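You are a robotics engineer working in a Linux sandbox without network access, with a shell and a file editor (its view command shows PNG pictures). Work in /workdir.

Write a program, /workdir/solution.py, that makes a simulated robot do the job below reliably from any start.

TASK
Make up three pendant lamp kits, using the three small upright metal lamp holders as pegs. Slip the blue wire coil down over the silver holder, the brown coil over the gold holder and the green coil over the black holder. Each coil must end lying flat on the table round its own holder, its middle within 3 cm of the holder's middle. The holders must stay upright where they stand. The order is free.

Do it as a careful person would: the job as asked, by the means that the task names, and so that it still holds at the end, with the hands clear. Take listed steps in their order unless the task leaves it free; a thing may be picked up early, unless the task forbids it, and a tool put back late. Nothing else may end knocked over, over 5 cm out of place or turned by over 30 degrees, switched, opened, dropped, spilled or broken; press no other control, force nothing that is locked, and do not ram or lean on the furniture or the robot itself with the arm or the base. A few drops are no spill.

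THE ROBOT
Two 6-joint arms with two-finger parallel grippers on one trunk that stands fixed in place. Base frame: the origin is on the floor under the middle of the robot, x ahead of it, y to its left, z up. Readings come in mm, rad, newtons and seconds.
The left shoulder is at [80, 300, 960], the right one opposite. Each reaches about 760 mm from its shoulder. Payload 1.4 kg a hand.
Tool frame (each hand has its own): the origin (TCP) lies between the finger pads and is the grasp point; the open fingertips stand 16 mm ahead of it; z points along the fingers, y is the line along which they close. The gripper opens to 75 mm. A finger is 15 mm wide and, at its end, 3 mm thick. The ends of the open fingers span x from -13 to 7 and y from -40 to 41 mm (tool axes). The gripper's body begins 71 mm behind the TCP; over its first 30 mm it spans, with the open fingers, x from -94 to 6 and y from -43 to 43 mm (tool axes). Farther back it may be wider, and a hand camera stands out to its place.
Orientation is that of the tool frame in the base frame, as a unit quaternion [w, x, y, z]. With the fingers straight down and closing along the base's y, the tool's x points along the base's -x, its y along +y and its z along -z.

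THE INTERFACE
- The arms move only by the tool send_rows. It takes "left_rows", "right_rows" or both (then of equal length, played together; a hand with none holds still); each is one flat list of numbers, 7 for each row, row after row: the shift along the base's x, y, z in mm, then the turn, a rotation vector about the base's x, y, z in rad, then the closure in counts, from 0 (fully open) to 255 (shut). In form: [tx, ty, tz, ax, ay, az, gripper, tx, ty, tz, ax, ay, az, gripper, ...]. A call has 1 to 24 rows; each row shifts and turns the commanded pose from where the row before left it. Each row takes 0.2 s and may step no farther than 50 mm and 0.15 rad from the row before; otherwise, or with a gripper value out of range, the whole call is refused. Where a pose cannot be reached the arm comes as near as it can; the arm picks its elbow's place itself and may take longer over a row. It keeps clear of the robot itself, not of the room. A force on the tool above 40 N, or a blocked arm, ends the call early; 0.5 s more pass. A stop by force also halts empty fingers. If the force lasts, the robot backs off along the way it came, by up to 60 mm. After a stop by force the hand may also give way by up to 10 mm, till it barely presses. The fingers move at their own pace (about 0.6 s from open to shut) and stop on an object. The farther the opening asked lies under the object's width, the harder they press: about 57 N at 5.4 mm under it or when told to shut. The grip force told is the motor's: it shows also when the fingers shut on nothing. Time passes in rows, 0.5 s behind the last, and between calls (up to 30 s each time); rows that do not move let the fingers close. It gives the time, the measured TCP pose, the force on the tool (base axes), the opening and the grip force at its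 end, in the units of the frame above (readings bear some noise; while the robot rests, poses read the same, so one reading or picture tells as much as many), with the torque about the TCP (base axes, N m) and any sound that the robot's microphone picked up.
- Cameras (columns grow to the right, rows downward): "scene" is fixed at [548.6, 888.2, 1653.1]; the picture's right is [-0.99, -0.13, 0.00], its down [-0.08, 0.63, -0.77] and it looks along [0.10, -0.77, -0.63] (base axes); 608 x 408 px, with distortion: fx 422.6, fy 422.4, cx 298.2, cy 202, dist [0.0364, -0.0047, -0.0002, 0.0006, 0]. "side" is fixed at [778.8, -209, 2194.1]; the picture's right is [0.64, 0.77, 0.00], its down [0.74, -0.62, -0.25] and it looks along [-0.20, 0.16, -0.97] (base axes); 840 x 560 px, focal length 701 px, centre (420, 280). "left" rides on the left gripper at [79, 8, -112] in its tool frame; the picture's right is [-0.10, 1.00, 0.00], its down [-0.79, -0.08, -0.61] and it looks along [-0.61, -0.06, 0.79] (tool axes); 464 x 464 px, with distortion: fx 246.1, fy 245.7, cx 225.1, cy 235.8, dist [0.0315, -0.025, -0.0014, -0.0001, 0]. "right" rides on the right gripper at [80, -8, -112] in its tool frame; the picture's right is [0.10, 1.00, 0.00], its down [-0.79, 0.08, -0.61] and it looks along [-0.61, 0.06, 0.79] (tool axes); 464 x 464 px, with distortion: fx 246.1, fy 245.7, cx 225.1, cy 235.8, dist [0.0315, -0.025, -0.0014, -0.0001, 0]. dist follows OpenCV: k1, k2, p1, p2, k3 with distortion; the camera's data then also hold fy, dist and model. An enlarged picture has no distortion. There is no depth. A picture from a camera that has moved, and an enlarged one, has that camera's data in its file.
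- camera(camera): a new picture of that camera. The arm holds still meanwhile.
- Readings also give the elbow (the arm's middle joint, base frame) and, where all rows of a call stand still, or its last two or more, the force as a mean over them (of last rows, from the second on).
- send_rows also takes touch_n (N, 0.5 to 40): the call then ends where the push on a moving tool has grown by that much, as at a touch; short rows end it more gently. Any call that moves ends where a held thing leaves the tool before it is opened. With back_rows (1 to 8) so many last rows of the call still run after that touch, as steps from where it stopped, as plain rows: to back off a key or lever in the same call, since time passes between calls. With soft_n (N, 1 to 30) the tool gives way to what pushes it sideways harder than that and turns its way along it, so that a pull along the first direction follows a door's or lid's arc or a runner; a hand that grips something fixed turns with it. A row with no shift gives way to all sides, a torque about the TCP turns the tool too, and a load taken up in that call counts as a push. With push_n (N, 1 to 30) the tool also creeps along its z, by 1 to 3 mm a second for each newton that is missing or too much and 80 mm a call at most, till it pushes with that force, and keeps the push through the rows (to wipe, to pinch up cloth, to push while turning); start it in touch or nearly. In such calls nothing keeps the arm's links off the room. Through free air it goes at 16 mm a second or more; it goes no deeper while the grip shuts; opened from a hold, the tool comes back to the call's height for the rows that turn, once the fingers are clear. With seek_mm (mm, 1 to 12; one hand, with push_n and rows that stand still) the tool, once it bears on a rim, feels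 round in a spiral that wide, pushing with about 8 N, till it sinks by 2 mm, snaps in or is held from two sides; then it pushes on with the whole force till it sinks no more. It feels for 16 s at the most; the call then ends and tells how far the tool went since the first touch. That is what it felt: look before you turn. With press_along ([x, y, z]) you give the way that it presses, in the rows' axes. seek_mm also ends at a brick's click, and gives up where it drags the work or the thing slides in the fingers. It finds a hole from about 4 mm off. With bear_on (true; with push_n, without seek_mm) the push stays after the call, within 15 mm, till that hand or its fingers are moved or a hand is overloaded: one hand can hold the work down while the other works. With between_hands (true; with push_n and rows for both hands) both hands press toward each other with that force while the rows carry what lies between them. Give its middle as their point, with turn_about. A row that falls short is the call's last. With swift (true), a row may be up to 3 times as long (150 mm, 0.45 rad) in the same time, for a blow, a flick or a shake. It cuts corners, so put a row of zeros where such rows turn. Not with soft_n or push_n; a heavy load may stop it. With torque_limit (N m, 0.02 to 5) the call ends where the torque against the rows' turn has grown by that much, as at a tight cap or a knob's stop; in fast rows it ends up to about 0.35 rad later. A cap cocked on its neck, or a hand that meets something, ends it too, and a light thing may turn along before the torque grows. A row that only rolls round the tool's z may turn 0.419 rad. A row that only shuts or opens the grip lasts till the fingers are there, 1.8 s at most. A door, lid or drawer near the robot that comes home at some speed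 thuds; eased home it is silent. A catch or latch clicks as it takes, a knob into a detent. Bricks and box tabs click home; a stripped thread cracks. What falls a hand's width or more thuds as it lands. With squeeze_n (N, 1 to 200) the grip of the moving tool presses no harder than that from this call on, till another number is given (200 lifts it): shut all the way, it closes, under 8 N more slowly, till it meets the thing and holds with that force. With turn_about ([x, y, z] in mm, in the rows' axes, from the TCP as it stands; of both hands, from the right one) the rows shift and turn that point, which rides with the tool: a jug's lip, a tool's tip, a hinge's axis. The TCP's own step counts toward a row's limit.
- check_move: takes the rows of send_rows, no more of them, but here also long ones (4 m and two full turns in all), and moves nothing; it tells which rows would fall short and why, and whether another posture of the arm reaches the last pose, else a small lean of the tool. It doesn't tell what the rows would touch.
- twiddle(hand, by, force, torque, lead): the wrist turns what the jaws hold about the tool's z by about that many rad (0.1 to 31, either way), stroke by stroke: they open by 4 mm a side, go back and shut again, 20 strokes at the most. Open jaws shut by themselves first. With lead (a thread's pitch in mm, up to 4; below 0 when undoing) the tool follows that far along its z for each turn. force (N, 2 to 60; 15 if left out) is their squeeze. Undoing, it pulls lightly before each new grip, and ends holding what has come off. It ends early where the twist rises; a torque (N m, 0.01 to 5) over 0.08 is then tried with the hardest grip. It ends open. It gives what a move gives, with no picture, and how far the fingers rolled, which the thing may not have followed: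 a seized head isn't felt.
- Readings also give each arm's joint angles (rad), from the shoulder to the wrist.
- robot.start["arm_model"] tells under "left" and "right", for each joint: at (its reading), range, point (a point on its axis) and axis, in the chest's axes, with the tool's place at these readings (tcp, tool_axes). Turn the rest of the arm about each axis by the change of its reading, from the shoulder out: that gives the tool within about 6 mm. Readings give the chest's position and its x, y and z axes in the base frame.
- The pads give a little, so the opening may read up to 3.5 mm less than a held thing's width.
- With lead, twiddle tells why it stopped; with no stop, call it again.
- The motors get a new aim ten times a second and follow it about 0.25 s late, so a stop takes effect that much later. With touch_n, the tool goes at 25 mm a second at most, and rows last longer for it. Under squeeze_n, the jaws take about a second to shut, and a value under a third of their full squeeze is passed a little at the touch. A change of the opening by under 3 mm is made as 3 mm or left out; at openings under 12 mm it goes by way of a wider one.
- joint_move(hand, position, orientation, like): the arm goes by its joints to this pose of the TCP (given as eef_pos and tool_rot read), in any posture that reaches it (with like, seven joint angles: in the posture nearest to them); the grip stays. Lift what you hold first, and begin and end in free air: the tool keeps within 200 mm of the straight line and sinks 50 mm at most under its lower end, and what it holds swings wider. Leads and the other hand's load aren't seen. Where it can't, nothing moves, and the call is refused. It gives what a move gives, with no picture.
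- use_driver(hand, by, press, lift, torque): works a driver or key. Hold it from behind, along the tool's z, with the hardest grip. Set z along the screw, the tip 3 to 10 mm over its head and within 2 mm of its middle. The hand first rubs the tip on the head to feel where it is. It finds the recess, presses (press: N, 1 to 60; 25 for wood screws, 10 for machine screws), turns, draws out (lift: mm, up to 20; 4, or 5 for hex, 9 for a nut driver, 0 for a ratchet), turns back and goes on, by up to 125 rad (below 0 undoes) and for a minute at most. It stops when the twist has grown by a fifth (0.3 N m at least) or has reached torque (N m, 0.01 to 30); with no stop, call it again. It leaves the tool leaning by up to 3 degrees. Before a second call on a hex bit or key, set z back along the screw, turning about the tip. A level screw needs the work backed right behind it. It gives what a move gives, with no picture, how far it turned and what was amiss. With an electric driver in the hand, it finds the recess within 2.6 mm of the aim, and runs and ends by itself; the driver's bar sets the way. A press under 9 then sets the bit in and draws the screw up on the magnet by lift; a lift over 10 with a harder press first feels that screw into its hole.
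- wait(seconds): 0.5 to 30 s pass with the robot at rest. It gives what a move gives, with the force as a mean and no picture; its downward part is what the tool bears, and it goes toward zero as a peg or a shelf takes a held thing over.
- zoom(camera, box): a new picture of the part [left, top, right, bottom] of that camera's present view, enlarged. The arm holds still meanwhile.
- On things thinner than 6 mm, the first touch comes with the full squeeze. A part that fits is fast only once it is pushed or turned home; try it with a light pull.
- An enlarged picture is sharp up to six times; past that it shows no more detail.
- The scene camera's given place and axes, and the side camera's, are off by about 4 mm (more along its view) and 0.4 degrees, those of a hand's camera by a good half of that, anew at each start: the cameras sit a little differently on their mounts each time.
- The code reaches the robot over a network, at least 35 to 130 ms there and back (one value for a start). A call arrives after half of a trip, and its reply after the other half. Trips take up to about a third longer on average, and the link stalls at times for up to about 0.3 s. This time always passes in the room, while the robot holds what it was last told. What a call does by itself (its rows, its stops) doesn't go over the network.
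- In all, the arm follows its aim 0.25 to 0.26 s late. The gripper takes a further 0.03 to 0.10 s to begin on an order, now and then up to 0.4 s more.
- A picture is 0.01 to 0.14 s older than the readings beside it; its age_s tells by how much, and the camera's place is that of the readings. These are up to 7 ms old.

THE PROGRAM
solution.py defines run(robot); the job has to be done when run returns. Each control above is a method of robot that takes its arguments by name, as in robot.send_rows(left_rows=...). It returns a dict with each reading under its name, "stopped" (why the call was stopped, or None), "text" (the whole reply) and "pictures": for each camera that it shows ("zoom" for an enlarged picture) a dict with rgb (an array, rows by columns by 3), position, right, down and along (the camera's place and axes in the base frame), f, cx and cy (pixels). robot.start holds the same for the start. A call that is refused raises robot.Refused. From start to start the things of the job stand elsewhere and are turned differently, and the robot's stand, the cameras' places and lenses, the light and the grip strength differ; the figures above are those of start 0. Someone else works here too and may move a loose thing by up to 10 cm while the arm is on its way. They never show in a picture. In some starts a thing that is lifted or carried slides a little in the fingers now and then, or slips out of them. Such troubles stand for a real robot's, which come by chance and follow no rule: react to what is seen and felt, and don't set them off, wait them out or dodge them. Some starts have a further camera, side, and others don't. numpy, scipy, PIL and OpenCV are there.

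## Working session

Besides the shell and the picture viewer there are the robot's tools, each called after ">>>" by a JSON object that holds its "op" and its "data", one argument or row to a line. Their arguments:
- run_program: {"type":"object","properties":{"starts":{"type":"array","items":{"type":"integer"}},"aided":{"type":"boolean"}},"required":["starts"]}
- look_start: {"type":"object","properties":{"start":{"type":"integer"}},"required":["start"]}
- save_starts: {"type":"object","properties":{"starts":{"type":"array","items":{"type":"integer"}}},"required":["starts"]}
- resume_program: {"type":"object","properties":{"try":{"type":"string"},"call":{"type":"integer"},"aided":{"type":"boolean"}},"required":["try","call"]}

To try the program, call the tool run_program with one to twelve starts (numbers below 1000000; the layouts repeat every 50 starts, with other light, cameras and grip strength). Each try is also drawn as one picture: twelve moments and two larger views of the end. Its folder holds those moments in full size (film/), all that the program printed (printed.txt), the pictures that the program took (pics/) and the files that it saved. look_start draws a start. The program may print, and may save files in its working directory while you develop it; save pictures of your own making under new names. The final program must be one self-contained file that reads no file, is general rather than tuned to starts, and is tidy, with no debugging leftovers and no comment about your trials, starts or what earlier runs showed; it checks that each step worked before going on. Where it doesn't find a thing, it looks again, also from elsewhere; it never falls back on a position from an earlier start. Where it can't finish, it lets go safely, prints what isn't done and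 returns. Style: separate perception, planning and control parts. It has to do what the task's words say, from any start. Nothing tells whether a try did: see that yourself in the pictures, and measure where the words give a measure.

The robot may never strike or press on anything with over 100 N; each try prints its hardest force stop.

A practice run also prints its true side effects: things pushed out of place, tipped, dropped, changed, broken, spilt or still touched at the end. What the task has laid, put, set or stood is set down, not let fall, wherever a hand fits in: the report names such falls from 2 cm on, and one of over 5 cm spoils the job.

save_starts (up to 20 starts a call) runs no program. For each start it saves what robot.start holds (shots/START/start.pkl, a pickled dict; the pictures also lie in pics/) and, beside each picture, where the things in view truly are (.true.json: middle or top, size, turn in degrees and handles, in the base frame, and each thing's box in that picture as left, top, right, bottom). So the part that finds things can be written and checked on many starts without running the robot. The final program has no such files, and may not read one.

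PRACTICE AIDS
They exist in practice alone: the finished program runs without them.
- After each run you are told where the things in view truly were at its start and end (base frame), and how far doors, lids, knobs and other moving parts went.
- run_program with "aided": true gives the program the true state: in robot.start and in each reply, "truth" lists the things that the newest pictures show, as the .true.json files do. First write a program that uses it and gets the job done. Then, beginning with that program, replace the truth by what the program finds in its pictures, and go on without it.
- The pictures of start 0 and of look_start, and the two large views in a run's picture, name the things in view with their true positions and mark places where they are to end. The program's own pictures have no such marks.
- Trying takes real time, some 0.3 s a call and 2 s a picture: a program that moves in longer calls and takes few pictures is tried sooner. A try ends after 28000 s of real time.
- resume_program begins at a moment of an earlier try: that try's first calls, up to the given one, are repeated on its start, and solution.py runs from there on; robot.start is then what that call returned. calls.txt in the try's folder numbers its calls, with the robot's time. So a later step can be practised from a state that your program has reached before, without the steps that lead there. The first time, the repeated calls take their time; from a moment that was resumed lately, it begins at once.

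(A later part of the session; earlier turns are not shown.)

View /workdir/dev/m1.png

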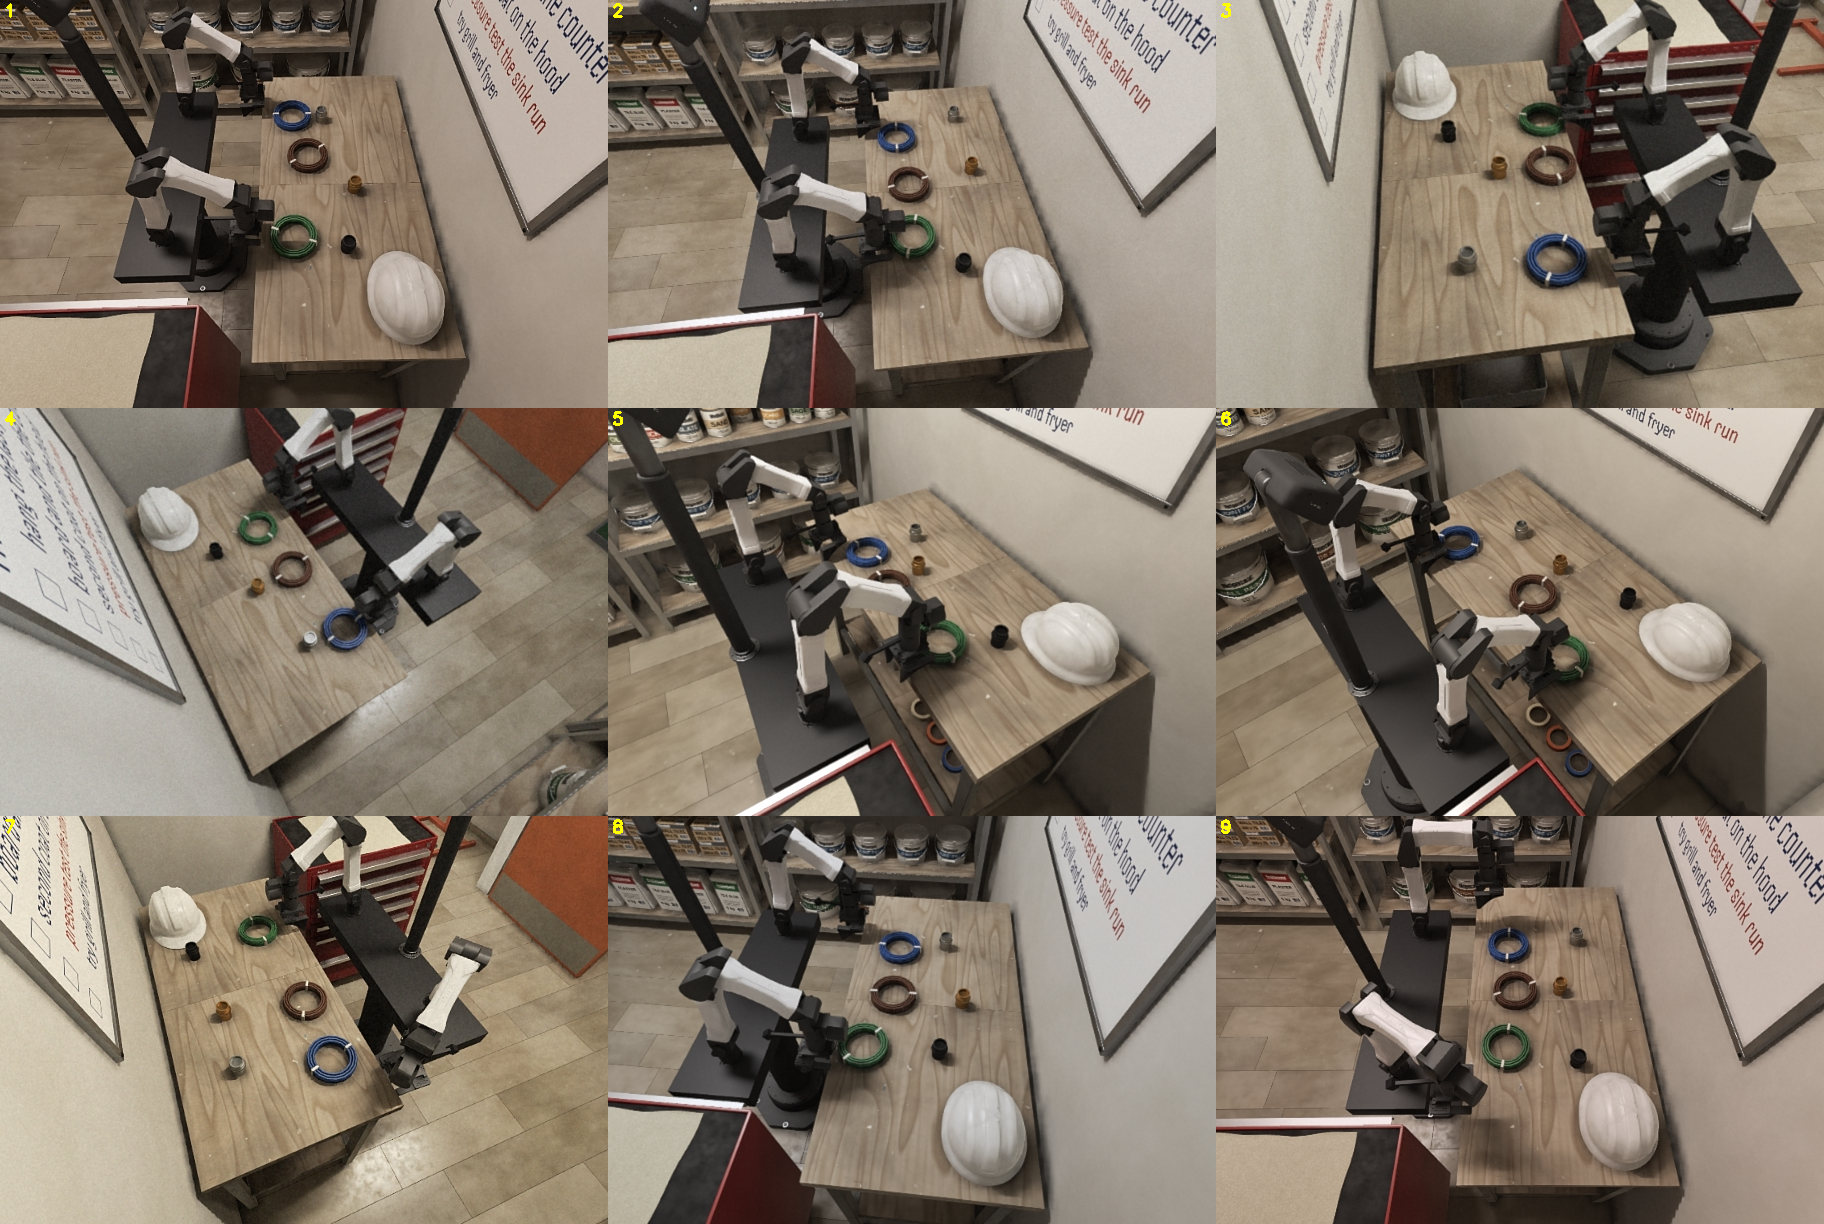

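View /workdir/dev/m2.png

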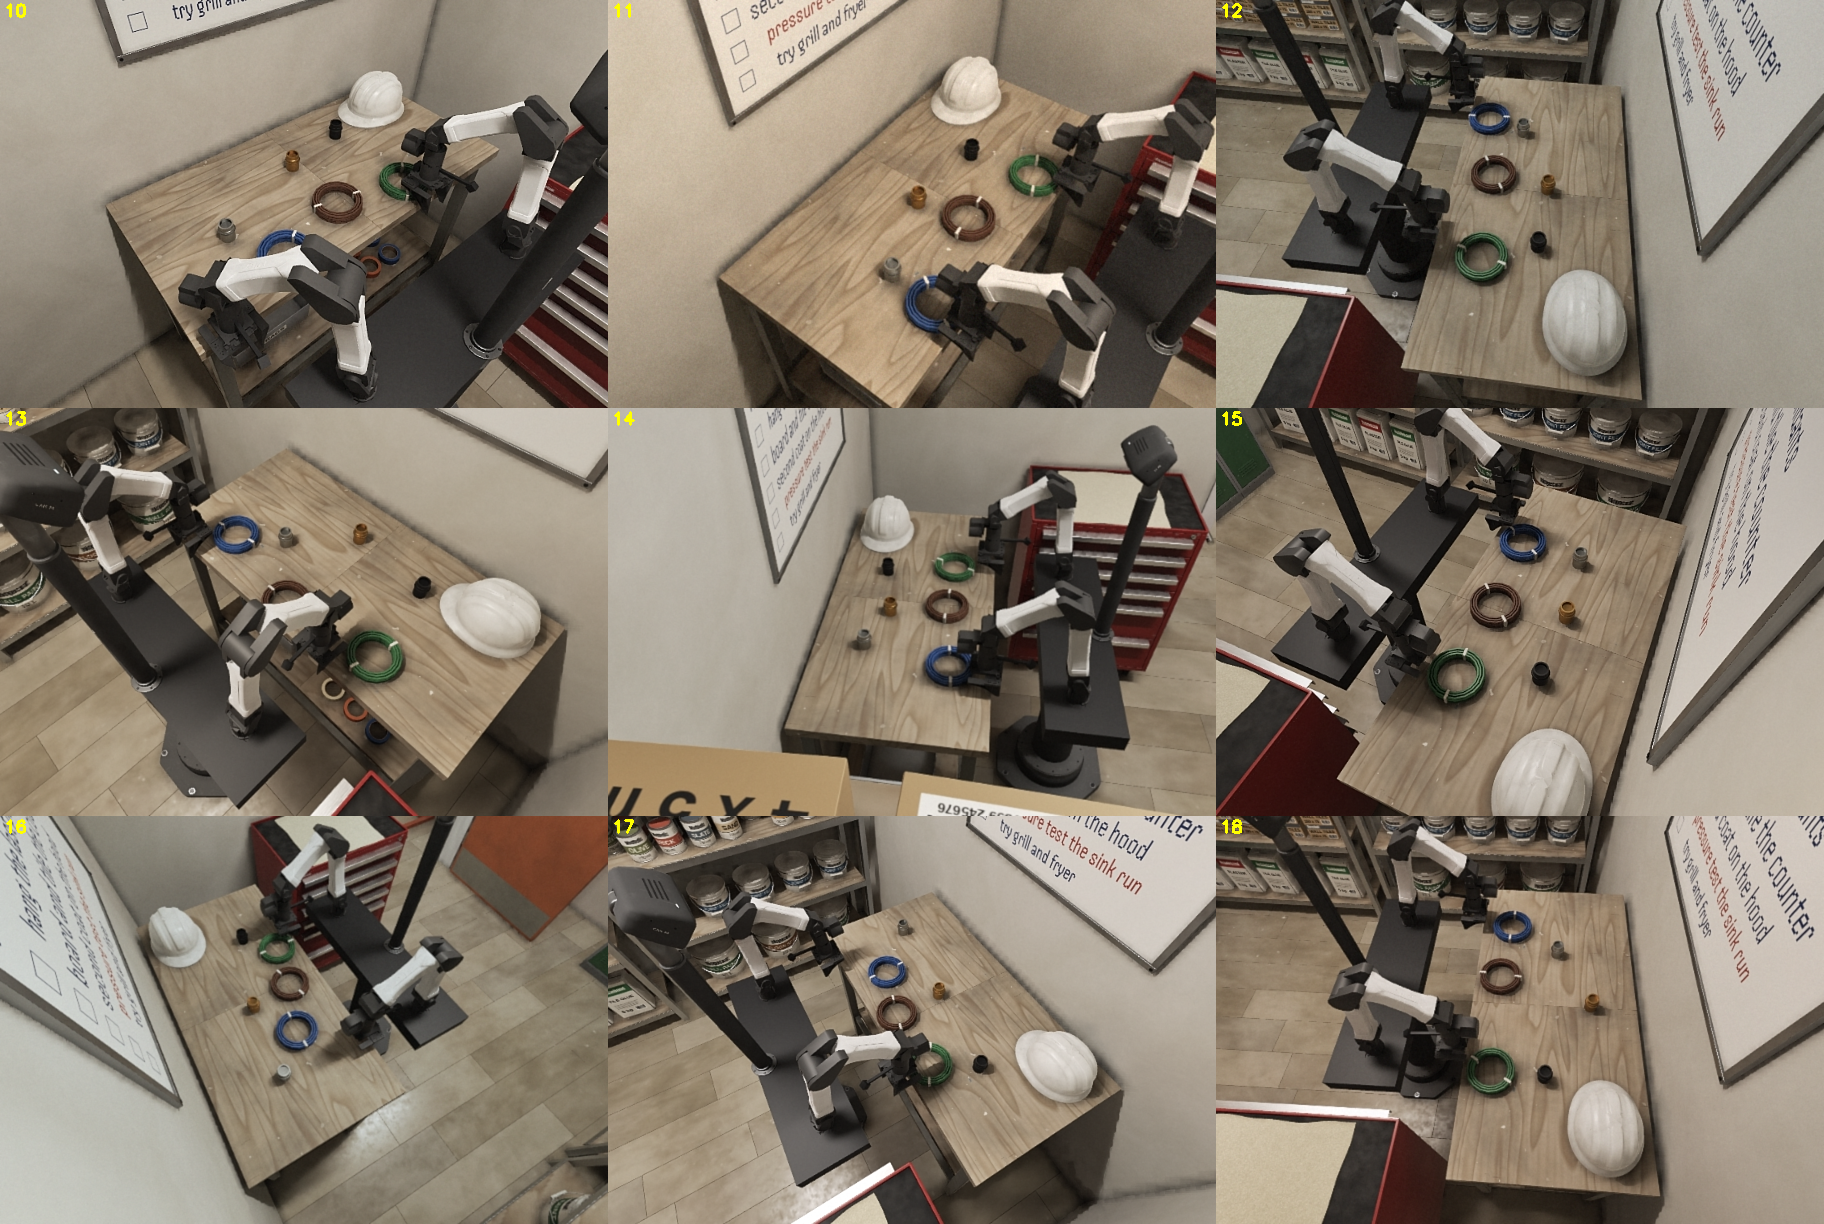

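View /workdir/dev/m3.png

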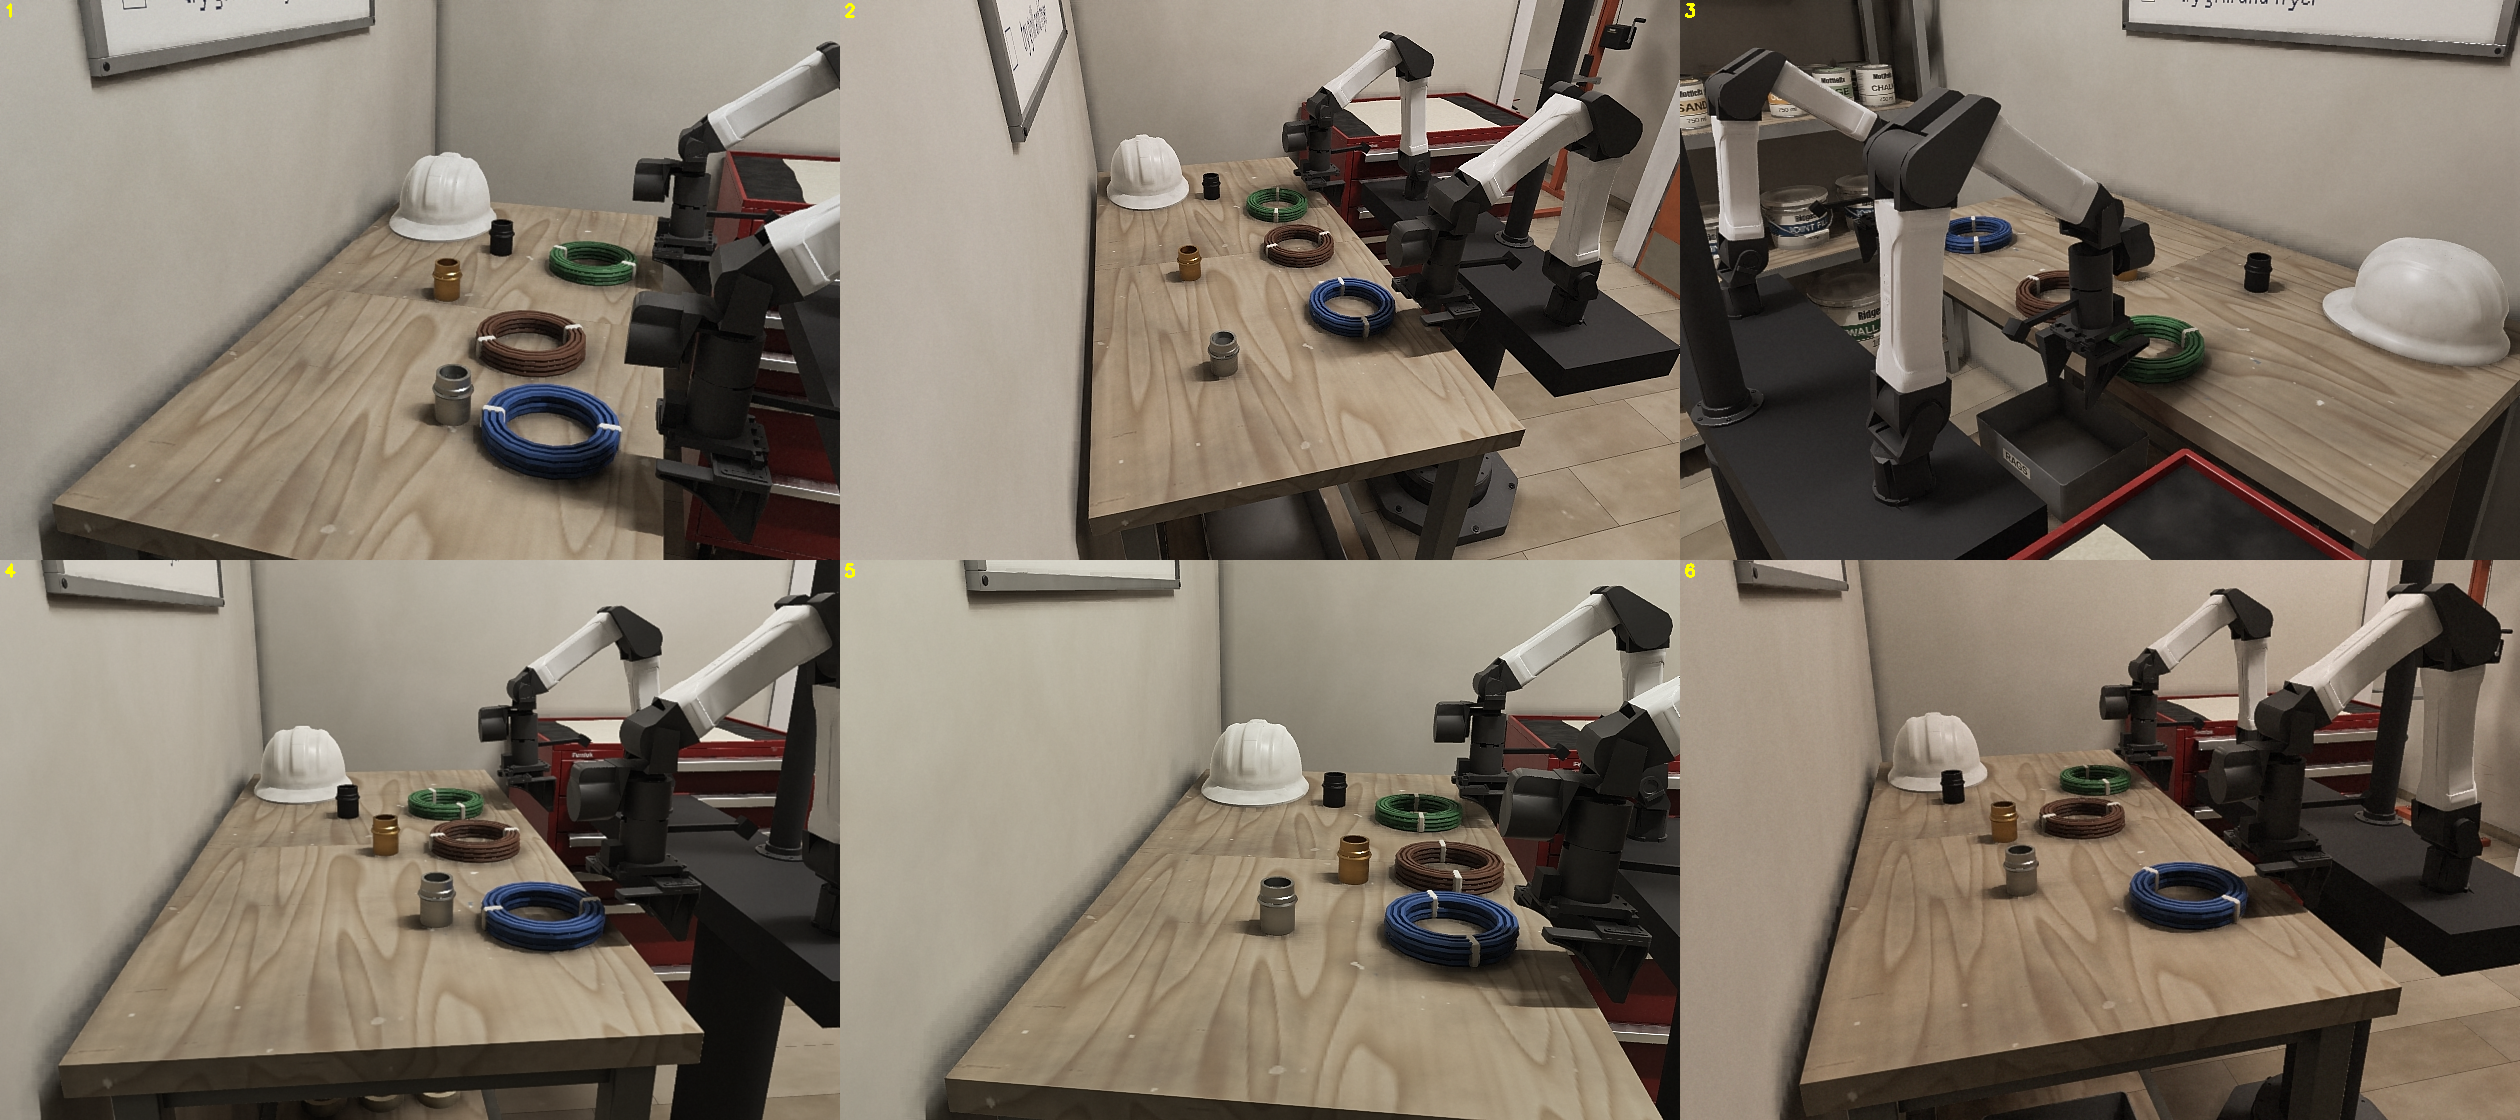

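```bash
cd /workdir && cat > dev/truth.py <<'E'
import json,glob,numpy as np
def truth(s):
    out={}
    for f in glob.glob(f'/workdir/shots/{s}/pics/*.true.json'):
        for o in json.load(open(f))['things']:
            c=tuple(o.get('centre',o.get('top')))
            out[(o['name'],c)]=o
    co=sorted([k[1] for k in out if k[0]=='wire coil'],key=lambda c:-c[1])
    ho=sorted([k[1] for k in out if k[0]=='lamp holder'],key=lambda c:-c[1])
    other=[out[k] for k in out if k[0] not in('wire coil','lamp holder')]
    return co,ho,other
if __name__=='__main__':
    for s in range(20):
        co,ho,ot=truth(s)
        d=[round(min(np.hypot(h[0]-60,h[1]-300),np.hypot(h[0]-60,h[1]+300))) for h in ho]
        print(s,[c[:2] for c in co],[c[:2] for c in ho],d,[(o['name'],o.get('top',o.get('centre'))) for o in ot])
E
python3 dev/truth.py
```

```text
0 [(559.0, 102.0), (487.0, -95.0), (507.0, -322.0)] [(698.0, 96.0), (613.0, -76.0), (643.0, -334.0)] [670, 597, 584] [('store table', [680.0, -100.0, 880.0])]
1 [(508.0, 239.0), (564.0, 26.0), (505.0, -320.0)] [(627.0, 225.0), (681.0, -362.0)] [572, 624] [('store table', [680.0, -100.0, 880.0])]
2 [(464.0, 222.0), (488.0, -32.0), (477.0, -256.0)] [(722.0, 321.0), (626.0, -379.0)] [662, 571] [('store table', [630.0, -50.0, 880.0])]
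3 [(521.0, 274.0), (467.0, -84.0), (452.0, -311.0)] [(749.0, 253.0), (627.0, -77.0)] [691, 609] [('store table', [680.0, -100.0, 880.0])]
4 [(475.0, 300.0), (512.0, -13.0), (533.0, -256.0)] [(610.0, 278.0), (733.0, -230.0)] [550, 677] [('store table', [680.0, -50.0, 880.0])]
5 [(463.0, 214.0), (442.0, 3.0), (465.0, -282.0)] [(673.0, 212.0), (580.0, 33.0), (620.0, -366.0)] [619, 585, 564] [('store table', [630.0, -50.0, 880.0])]
6 [(479.0, 304.0), (544.0, -50.0), (458.0, -296.0)] [(690.0, 205.0)] [637] [('store table', [630.0, -50.0, 880.0])]
7 [(466.0, 340.0), (455.0, 98.0), (496.0, -303.0)] [] [] [('store table', [630.0, -50.0, 880.0])]
8 [(540.0, 209.0), (543.0, -26.0), (474.0, -243.0)] [(713.0, 242.0), (710.0, -246.0)] [656, 652] [('store table', [680.0, -50.0, 880.0])]
9 [(415.0, 199.0), (441.0, -15.0), (410.0, -240.0)] [(678.0, 227.0), (600.0, -11.0)] [622, 612] [('store table', [580.0, -50.0, 880.0])]
10 [(423.0, 232.0), (485.0, -13.0), (421.0, -244.0)] [(584.0, 319.0)] [524] [('store table', [630.0, -50.0, 880.0])]
11 [(459.0, 277.0), (542.0, -13.0), (467.0, -275.0)] [(605.0, 270.0), (676.0, -241.0)] [546, 619] [('store table', [680.0, -50.0, 880.0])]
12 [(462.0, 221.0), (519.0, -54.0), (532.0, -374.0)] [(599.0, 168.0), (696.0, -315.0)] [555, 636] [('store table', [680.0, -100.0, 880.0])]
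13 [(469.0, 215.0), (398.0, -111.0), (448.0, -418.0)] [(571.0, 74.0), (727.0, -374.0)] [559, 671] [('store table', [630.0, -150.0, 880.0])]
14 [(465.0, 257.0), (497.0, -28.0), (485.0, -256.0)] [(741.0, -203.0)] [688] [('store table', [630.0, -50.0, 880.0])]
15 [(437.0, 231.0), (463.0, -42.0), (468.0, -299.0)] [(640.0, 227.0), (679.0, -212.0)] [585, 625] [('store table', [630.0, -50.0, 880.0])]
16 [(548.0, 166.0), (470.0, -32.0), (430.0, -220.0)] [(672.0, 295.0), (538.0, -340.0)] [612, 480] [('store table', [630.0, -50.0, 880.0])]
17 [(529.0, 136.0), (465.0, -66.0), (463.0, -310.0)] [(709.0, 317.0), (656.0, -66.0), (609.0, -403.0)] [649, 640, 559] [('store table', [680.0, -100.0, 880.0])]
18 [(504.0, 265.0), (476.0, 11.0), (477.0, -371.0)] [(689.0, 139.0), (652.0, -379.0)] [649, 597] [('store table', [680.0, -100.0, 880.0])]
19 [(441.0, 153.0), (459.0, -63.0), (512.0, -273.0)] [(592.0, 270.0), (649.0, -372.0)] [533, 593] [('store table', [680.0, -100.0, 880.0])]
```

```bash
cd /workdir && python3 -c "
import pickle,cv2,numpy as np
from PIL import Image
a=pickle.load(open('shots/1/start.pkl','rb'))['pictures']['side']['rgb'][270:560,410:840]
b=pickle.load(open('shots/5/start.pkl','rb'))['pictures']['side']['rgb'][200:490,410:840]
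M=np.vstack([a,b]).astype(float)/255
M=(M**0.6*255).astype(np.uint8)
Image.fromarray(cv2.resize(M,None,fx=3,fy=3,interpolation=cv2.INTER_CUBIC)).save('dev/z1.png')
"
```

```text
(no output)
```

View /workdir/dev/z1.png

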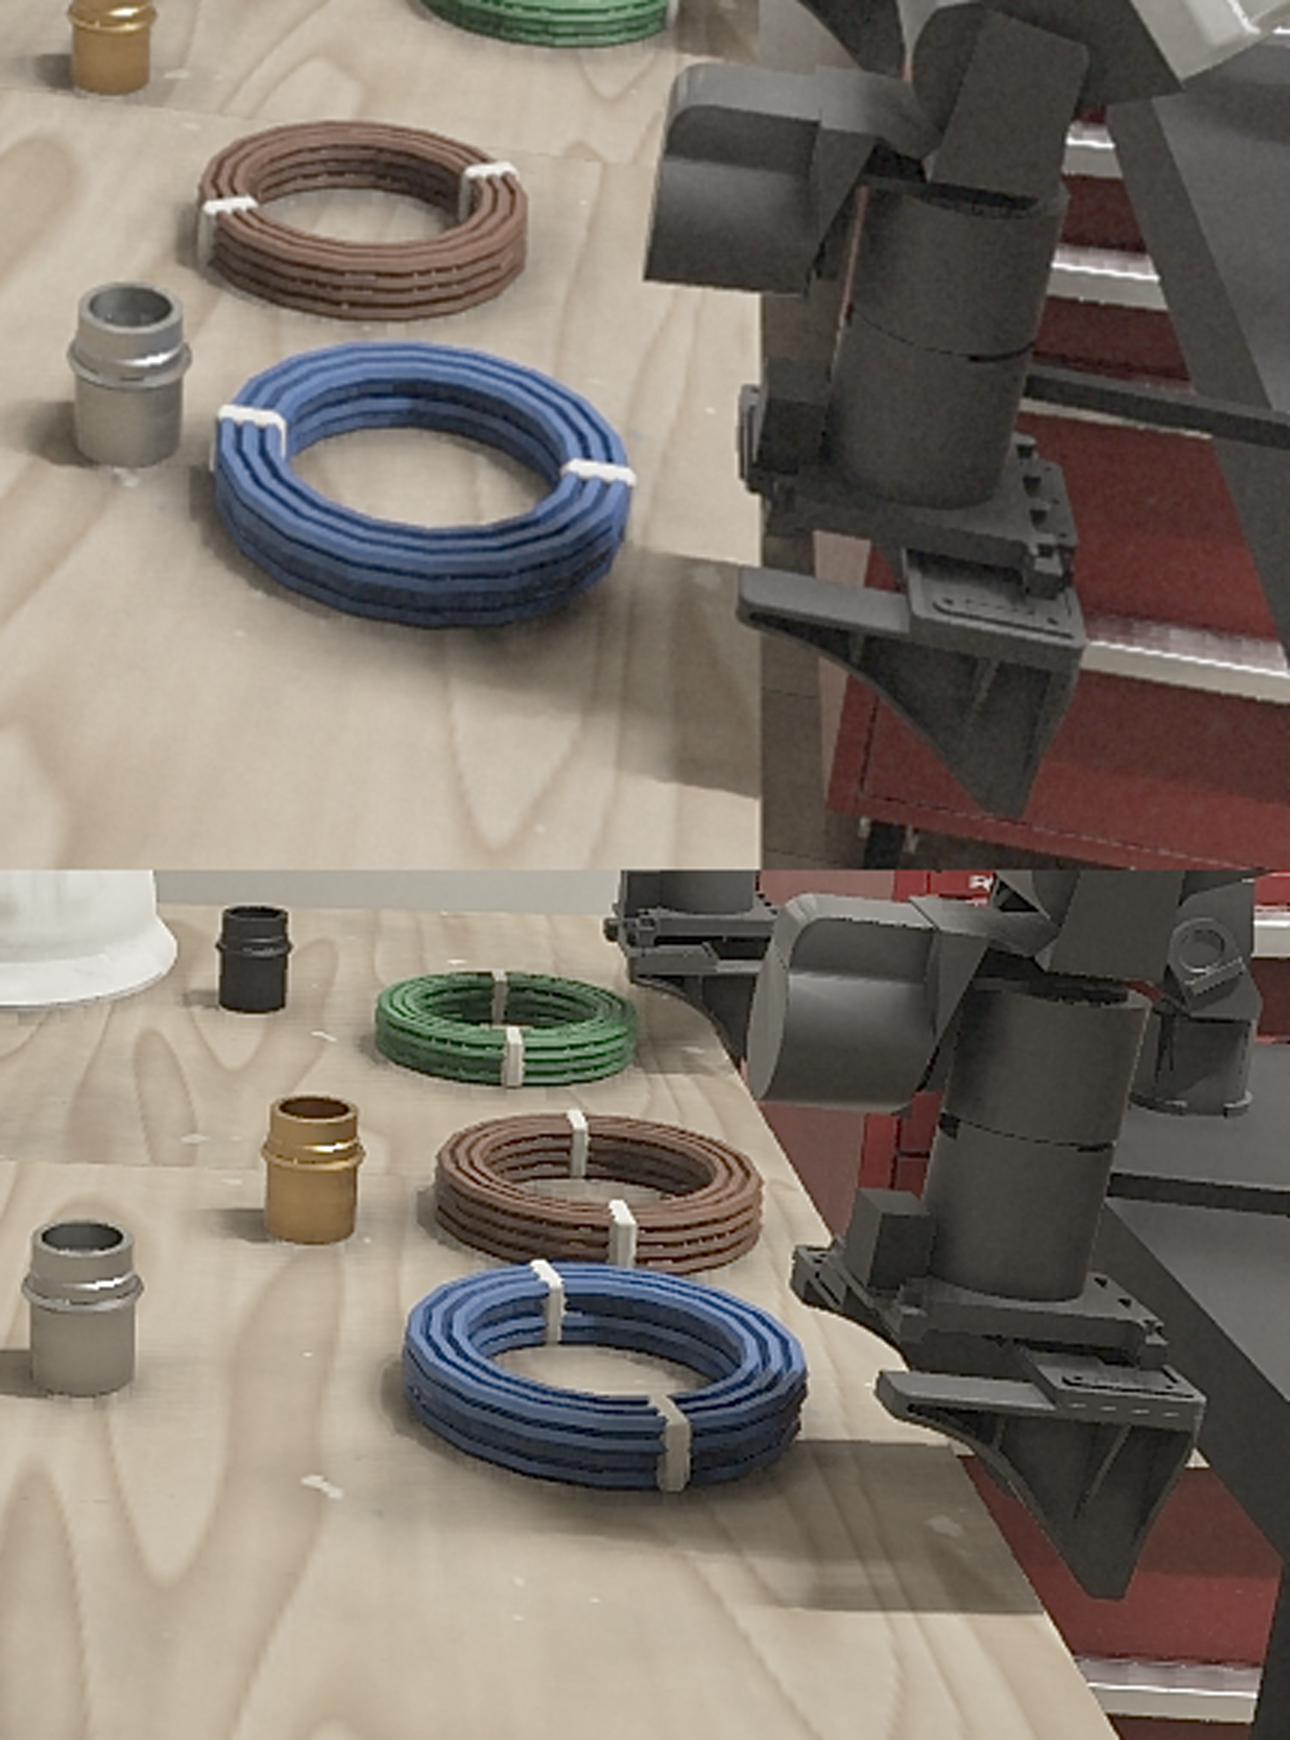

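```bash
cd /workdir && cat > dev/cam.py <<'E'
import numpy as np,cv2,pickle
class Cam:
    def __init__(s,p):
        s.p=np.array(p['position'],float); R=np.array([p['right'],p['down'],p['along']],float)
        u,_,vt=np.linalg.svd(R); s.R=u@vt
        s.K=np.array([[p['f'],0,p['cx']],[0,p.get('fy',p['f']),p['cy']],[0,0,1]],float)
        s.d=np.array(p.get('dist',np.zeros(5)),float); s.rgb=p.get('rgb')
    def proj(s,X):
        X=np.asarray(X,float).reshape(-1,3)
        return cv2.projectPoints((X-s.p)@s.R.T,np.zeros(3),np.zeros(3),s.K,s.d)[0].reshape(-1,2)
    def ray(s,uv):
        n=cv2.undistortPoints(np.asarray(uv,float).reshape(-1,1,2),s.K,s.d).reshape(-1,2)
        return np.c_[n,np.ones(len(n))]@s.R
    def plane(s,uv,z):
        r=s.ray(uv); return s.p+r*((z-s.p[2])/r[:,2])[:,None]
def load(s): return pickle.load(open(f'/workdir/shots/{s}/start.pkl','rb'))
E
cd dev && python3 -c "
from cam import *
G={1:(355,185),2:(363,165),3:(283,168),4:(257,178),6:(344,157),7:(223,195),8:(355,182),10:(292,160),11:(310,196),12:(332,184),13:(361,127),14:(281,199),15:(351,203),16:(253,189),18:(377,188)}
for s,uv in G.items():
    h=Cam(load(s)['pictures']['scene']).plane(uv,911)[0]
    print(s,h.round(),round(min(np.hypot(h[0]-60,h[1]-300),np.hypot(h[0]-60,h[1]+300))))
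"
cat ../shots/7/pics/000_side.true.json; echo; cat ../shots/7/pics/000_left.true.json
```

```text
1 [ 727. -121.  911.] 691
2 [729.  29. 911.] 722
3 [622. -87. 911.] 601
4 [663. -10. 911.] 669
6 [688.  -8. 911.] 693
7 [734.  51. 911.] 719
8 [774. -38. 911.] 761
10 [718. -28. 911.] 712
11 [692.  25. 911.] 689
12 [701. -95. 911.] 673
13 [767. -93. 911.] 736
14 [689.  12. 911.] 692
15 [678.  -1. 911.] 687
16 [646.   4. 911.] 657
18 [ 821. -104.  911.] 786
{"time_s": 0.0, "things": [{"name": "wire coil", "centre": [466.0, 340.0, 895.0], "size": [158.0, 158.0, 31.0], "yaw": -166.0, "tilt": 0, "foot_top_z": [880.0, 911.0], "box": [474, 369, 618, 450]}, {"name": "store table", "top": [630.0, -50.0, 880.0], "size": [1160.0, 560.0], "yaw": -90.0}, {"name": "wire coil", "centre": [455.0, 98.0, 895.0], "size": [158.0, 158.0, 31.0], "yaw": -118.0, "tilt": 0, "foot_top_z": [880.0, 911.0], "box": [500, 313, 610, 367]}, {"name": "wire coil", "centre": [496.0, -303.0, 895.0], "size": [158.0, 158.0, 31.0], "yaw": 96.0, "tilt": 0, "foot_top_z": [880.0, 911.0], "box": [495, 257, 574, 290]}]}
{"time_s": 0.0, "things": [{"name": "wire coil", "centre": [466.0, 340.0, 895.0], "size": [158.0, 158.0, 31.0], "yaw": -166.0, "tilt": 0, "foot_top_z": [880.0, 911.0], "box": [41, 361, 137, 446]}, {"name": "store table", "top": [630.0, -50.0, 880.0], "size": [1160.0, 560.0], "yaw": -90.0}, {"name": "wire coil", "centre": [455.0, 98.0, 895.0], "size": [158.0, 158.0, 31.0], "yaw": -118.0, "tilt": 0, "foot_top_z": [880.0, 911.0], "box": [-23, 383, 12, 443]}, {"name": "wire coil", "centre": [496.0, -303.0, 895.0], "size": [158.0, 158.0, 31.0], "yaw": 96.0, "tilt": 0, "foot_top_z": [880.0, 911.0]}]}
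```

```bash
cd /workdir && cat > dev/base.py <<'E'
import numpy as np, cv2, pickle, time
from scipy.spatial.transform import Rotation as Rot
np.set_printoptions(precision=2,suppress=True,linewidth=160)
def quat(q): return Rot.from_quat([q[1],q[2],q[3],q[0]]).as_matrix()
def rv(v): return Rot.from_rotvec(v).as_matrix()
DOWN=np.diag([-1.,1,-1])
def orient(yaw,theta,alpha=0):
    # yaw about z of whole tool, theta forward tilt, alpha tilt about the heading
    return rv([0,0,np.radians(yaw)])@rv([np.radians(alpha),0,0])@rv([0,-np.radians(theta),0])@DOWN
LOG=[]
class H:
    def __init__(s,robot,name):
        s.r=robot; s.n=name; s.last=robot.start
        s.p,s.R=s.pose(); s.g=0
    def pose(s): return np.array(s.last[s.n+'_eef_pos']),quat(s.last[s.n+'_tool_rot'])
    def rows(s,p,R,g,step=30,ast=0.12):
        d=np.array(p)-s.p; w=Rot.from_matrix(R@s.R.T).as_rotvec()
        n=int(max(1,np.ceil(np.linalg.norm(d)/step),np.ceil(np.linalg.norm(w)/ast)))
        return [list(d/n)+list(w/n)+[g]]*n
    def go(s,p=None,R=None,g=None,step=30,hold=0,tag='',ast=0.12,**kw):
        p=s.p if p is None else np.array(p,float); R=s.R if R is None else R; g=s.g if g is None else g
        rows=s.rows(p,R,g,step,ast)+[[0]*6+[g]]*hold
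        for i in range(0,len(rows),24):
            s.last=s.r.send_rows(**{s.n+'_rows':[float(v) for r in rows[i:i+24] for v in r]},**kw)
            if s.last['stopped']: break
        s.p,s.R,s.g=p,R,g
        s.show(tag)
        return s.last
    def show(s,tag=''):
        P,Q=s.pose(); L=s.last
        print(tag,s.n,'t',L['time'],'cmd',s.p,'err',P-s.p,'rot',np.degrees(Rot.from_matrix(Q@s.R.T).as_rotvec()),'F',L[s.n+'_wrist_force'],'gap',L[s.n+'_finger_gap'],'gf',L[s.n+'_grasp_force'],'q',L[s.n+'_joint angles'],'stop',L['stopped'],list(L.get('pictures',{})))
        LOG.append((tag,L))
class Cam:
    def __init__(s,p):
        s.p=np.array(p['position'],float); R=np.array([p['right'],p['down'],p['along']],float)
        u,_,vt=np.linalg.svd(R); s.R=u@vt
        s.K=np.array([[p['f'],0,p['cx']],[0,p.get('fy',p['f']),p['cy']],[0,0,1]],float)
        s.d=np.array(p.get('dist',np.zeros(5)),float); s.rgb=p.get('rgb')
    def proj(s,X):
        X=np.asarray(X,float).reshape(-1,3)
        return cv2.projectPoints((X-s.p)@s.R.T,np.zeros(3),np.zeros(3),s.K,s.d)[0].reshape(-1,2)
def zoom(robot,cam,X,half,tag=''):
    c=Cam(robot.start['pictures'][cam]); uv=c.proj(X)[0]; h=half*c.K[0,0]/np.linalg.norm(np.array(X)-c.p)
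    H_,W_=c.rgb.shape[:2]
    box=[int(max(0,uv[0]-h)),int(max(0,uv[1]-h)),int(min(W_,uv[0]+h)),int(min(H_,uv[1]+h))]
    r=robot.zoom(camera=cam,box=box); LOG.append((tag,r)); print('zoom',tag,cam,box,r['pictures']['zoom']['rgb'].shape,r['time'])
    return r
def snap(robot,cam,tag=''):
    r=robot.camera(camera=cam); LOG.append((tag,r)); return r
def save(): pickle.dump(LOG,open('log.pkl','wb'))
E
cat > dev/p1.py <<'E'
def run(robot):
    L=H(robot,'left'); R=H(robot,'right')
    LOG.append(('start',robot.start))
    r=L.go(L.p+[0,0,100],tag='up'); print(r['text']); print(r.keys())
    R.go(R.p+[0,0,100],tag='up')
    L.go(tag='still')
    L.go(tag='still')
    r=zoom(robot,'side',L.p+[10,0,60],130,'grip'); print(r['text']); print({k:v for k,v in r['pictures']['zoom'].items() if k!='rgb'})
    zoom(robot,'side',[508,239,895],110,'coil')
    zoom(robot,'side',[627,225,911],50,'holder')
    zoom(robot,'scene',[508,239,895],110,'coil')
    zoom(robot,'scene',[627,225,911],50,'holder')
    zoom(robot,'scene',[727,-121,911],50,'holder')
    L.go(R=orient(-90,0),tag='yaw-90')
    zoom(robot,'side',L.p+[0,0,60],130,'grip')
    L.go(g=255,hold=3,tag='shut')
    zoom(robot,'side',L.p+[0,0,60],130,'grip')
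    snap(robot,'left')
    L.go(g=128,hold=3,tag='half')
    L.go(g=0,hold=3,tag='open')
    for p,Q in [([420,280,1000],orient(0,0)),([460,300,980],orient(0,20)),([500,302,960],orient(0,40)),([505,302,930],orient(0,40)),([600,302,1000],orient(0,40)),([660,302,1000],orient(0,50))]:
        L.go(p,Q,tag='view'); snap(robot,'left','view')
    r=robot.check_move(left_rows=[10,0,0,0,0,0,0]*12); print(r)
    L.go([400,302,1000],orient(0,10),tag='back')
    save()
E
cat dev/base.py dev/p1.py > solution.py
```

```text
(no output)
```

>>> {"op": "run_program", "data": {
  "starts": [1],
  "aided": true
}}

```text
start 1: the program crashed; ended at 4 s after 5 calls; force stops 0; side effects: none; picture: runs/002_start1/film.png
truly, at the start (base frame, mm): wire coil middle [508.0, 239.0, 895.0], turned 0.0 degrees; store table top [680.0, -100.0, 880.0], turned -90.0 degrees; wire coil middle [564.0, 26.0, 895.0], turned -147.0 degrees; wire coil middle [505.0, -320.0, 895.0], turned -21.0 degrees; lamp holder middle [627.0, 225.0, 911.0], turned -180.0 degrees; lamp holder middle [681.0, -362.0, 911.0], turned -180.0 degrees
truly, at the end (base frame, mm): wire coil middle [508.0, 239.0, 895.0], turned 0.0 degrees; store table top [680.0, -100.0, 880.0], turned -90.0 degrees; wire coil middle [564.0, 26.0, 895.0], turned -147.0 degrees; wire coil middle [505.0, -320.0, 895.0], turned -21.0 degrees; lamp holder middle [627.0, 225.0, 911.0], turned -180.0 degrees; lamp holder middle [681.0, -362.0, 911.0], turned -180.0 degrees
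.4
left_eef_pos: [304.1, 302.3, 980.0]
left_tool_rot: [-0.01, 0.0, 1.0, 0.003]
left_wrist_force: [-0.6, 0.9, -2.6]
left_ft_torque: [0.01, -0.08, -0.02]
left_finger_gap: 74.9
left_grasp_force: 0.0
left_joint angles: [-0.003, 0.079, 0.0, 1.747, 1.335, 1.576, -0.005]
left_elbow: [100.9, 299.9, 1223.0]
right_eef_pos: [307.1, -301.7, 884.6]
right_tool_rot: [0.003, 0.0, 1.0, 0.0]
right_wrist_force: [-0.7, -0.6, 0.0]
right_ft_torque: [0.03, 0.0, 0.02]
right_finger_gap: 74.9
right_grasp_force: 0.0
right_joint angles: [-0.005, 0.138, 0.0, 2.065, 0.932, 1.571, -0.005]
right_elbow: [116.0, -300.0, 1221.9]
left joints allow a turn about the tool's z of: [2.094, -2.094]
chest position: [0.1, 0.1, 960.1]
chest axes: [[1.0, 0.0, 0.0], [0.0, 1.0, 0.0], [0.0, 0.0, 1.0]]
dict_keys(['stopped', 'text', 'time', 'left_eef_pos', 'left_tool_rot', 'left_wrist_force', 'left_ft_torque', 'left_finger_gap', 'left_grasp_force', 'left_joint angles', 'left_elbow', 'right_eef_pos', 'right_tool_rot', 'right_wrist_force', 'right_ft_torque', 'right_finger_gap', 'right_grasp_force', 'right_joint angles', 'right_elbow', "left joints allow a turn about the tool's z of", 'chest position', 'chest axes', 'truth', 'pictures'])
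up right t 2.8 cmd [ 307.1 -301.6  984.6] err [-1.1 -0.1 -4.4] rot [ 0.    0.8  -0.11] F [-2.8, -0.3, -2.9] gap 74.9 gf 0.1 q [-0.005, 0.073, 0.0, 1.749, 1.325, 1.571, -0.003] stop None []
still left t 3.6 cmd [303.9 302.6 985.3] err [-0.2  0.  -4.7] rot [-0.   0.8  0. ] F [0.6, 0.4, -3.0] gap 74.9 gf 0.0 q [-0.005, 0.077, 0.0, 1.747, 1.337, 1.576, -0.005] stop None []
still left t 4.4 cmd [303.9 302.6 985.3] err [-0.2  0.  -4.6] rot [-0.   0.8  0. ] F [0.0, -0.5, -1.6] gap 74.9 gf 0.0 q [-0.005, 0.077, 0.0, 1.747, 1.337, 1.576, -0.005] stop None []
Traceback (most recent call last):
  File "solution.py", line 58, in run
    r=zoom(robot,'side',L.p+[10,0,60],130,'grip'); print(r['text']); print({k:v for k,v in r['pictures']['zoom'].items() if k!='rgb'})
  File "solution.py", line 46, in zoom
    r=robot.zoom(camera=cam,box=box); LOG.append((tag,r)); print('zoom',tag,cam,box,r['pictures']['zoom']['rgb'].shape,r['time'])
                                                                                                                       ~^^^^^^^^
KeyError: 'time'
```

```bash
cd /workdir && sed -i "s/,r\['time'\])/,list(r))/" dev/base.py && cat dev/base.py dev/p1.py > solution.py
```

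```text
(no output)
```

>>> {"op": "run_program", "data": {
  "starts": [1],
  "aided": true
}}

```text
start 1: the program ran to its end; ended at 26 s after 31 calls; force stops 0; side effects: none; picture: runs/003_start1/film.png
truly, at the start (base frame, mm): wire coil middle [508.0, 239.0, 895.0], turned 0.0 degrees; store table top [680.0, -100.0, 880.0], turned -90.0 degrees; wire coil middle [564.0, 26.0, 895.0], turned -147.0 degrees; wire coil middle [505.0, -320.0, 895.0], turned -21.0 degrees; lamp holder middle [627.0, 225.0, 911.0], turned -180.0 degrees; lamp holder middle [681.0, -362.0, 911.0], turned -180.0 degrees
truly, at the end (base frame, mm): wire coil middle [508.0, 239.0, 895.0], turned 0.0 degrees; store table top [680.0, -100.0, 880.0], turned -90.0 degrees; wire coil middle [564.0, 26.0, 895.0], turned -147.0 degrees; wire coil middle [505.0, -320.0, 895.0], turned -21.0 degrees; lamp holder middle [627.0, 225.0, 911.0], turned -180.0 degrees; lamp holder middle [681.0, -362.0, 911.0], turned -180.0 degrees
0 q [0.058, 0.518, 0.0, 1.086, 1.527, 1.573, 0.007] stop None []
view left t 18.3 cmd [460. 300. 980.] err [-2.4 -1.3 -2.9] rot [ 0.6   0.19 -2.1 ] F [6.5, -1.6, 2.9] gap 74.9 gf 0.0 q [0.007, 0.33, 0.0, 1.449, 1.018, 1.571, -0.033] stop None []
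view left t 19.6 cmd [500. 302. 960.] err [-3.3 -1.3 -5.8] rot [ 1.54  0.23 -1.88] F [1.0, -1.8, -0.1] gap 74.9 gf 0.1 q [0.003, 0.19, 0.0, 1.827, 0.429, 1.571, -0.04] stop None []
view left t 20.7 cmd [505. 302. 930.] err [-2.6 -1.5  3.8] rot [ 1.54 -0.86 -1.88] F [0.3, -0.8, 2.8] gap 74.9 gf 0.1 q [0.003, 0.218, 0.0, 1.888, 0.323, 1.573, -0.04] stop None []
view left t 22.1 cmd [ 600.  302. 1000.] err [-4.3  0.   2.5] rot [ 1.54 -0.75 -1.88] F [-10.1, 0.0, -4.1] gap 74.9 gf 0.0 q [0.0, 0.569, 0.0, 1.121, 0.742, 1.573, -0.042] stop None []
view left t 23.2 cmd [ 660.  302. 1000.] err [-7.6 -0.8  1.1] rot [ 1.86  0.05 -1.54] F [-10.4, 0.9, -3.1] gap 74.9 gf 0.1 q [0.0, 0.679, 0.0, 1.037, 0.553, 1.571, -0.042] stop None []
{'stopped': None, 'text': 'left hand would fall short: row 5, 6, 7, 8, 9, 10, 11, 12 (row 5: the arm is stretched; short by 6.0 mm and 0.0 rad; no clear posture reaches the last pose from here)', 'left hand would fall short': 'row 5, 6, 7, 8, 9, 10, 11, 12 (row 5: the arm is stretched; short by 6.0 mm and 0.0 rad; no clear posture reaches the last pose from here)', 'truth': [{'name': 'wire coil', 'centre': [508.0, 239.0, 895.0], 'size': [158.0, 158.0, 31.0], 'yaw': 0.0, 'tilt': 0, 'foot_top_z': [880.0, 911.0]}, {'name': 'store table', 'top': [680.0, -100.0, 880.0], 'size': [1160.0, 560.0], 'yaw': -90.0}, {'name': 'wire coil', 'centre': [564.0, 26.0, 895.0], 'size': [158.0, 158.0, 31.0], 'yaw': -147.0, 'tilt': 0, 'foot_top_z': [880.0, 911.0]}, {'name': 'wire coil', 'centre': [505.0, -320.0, 895.0], 'size': [158.0, 158.0, 31.0], 'yaw': -21.0, 'tilt': 0, 'foot_top_z': [880.0, 911.0]}, {'name': 'lamp holder', 'centre': [627.0, 225.0, 911.0], 'size': [44.0, 44.0, 62.0], 'yaw': -180.0, 'tilt': 0, 'foot_top_z': [880.0, 942.0]}, {'name': 'lamp holder', 'centre':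 [681.0, -362.0, 911.0], 'size': [44.0, 44.0, 62.0], 'yaw': -180.0, 'tilt': 0, 'foot_top_z': [880.0, 942.0]}, {'name': 'lamp holder', 'centre': [727.0, -127.0, 911.0], 'size': [44.0, 44.0, 62.0], 'yaw': -180.0, 'tilt': 0, 'foot_top_z': [880.0, 942.0]}], 'pictures': {}}
back left t 25.7 cmd [ 400.  302. 1000.] err [-1.   0.  -2.9] rot [ 0.32 -0.55 -2.39] F [0.3, -1.5, 0.0] gap 74.9 gf 0.1 q [0.0, 0.26, 0.0, 1.447, 1.251, 1.569, -0.044] stop None []
```

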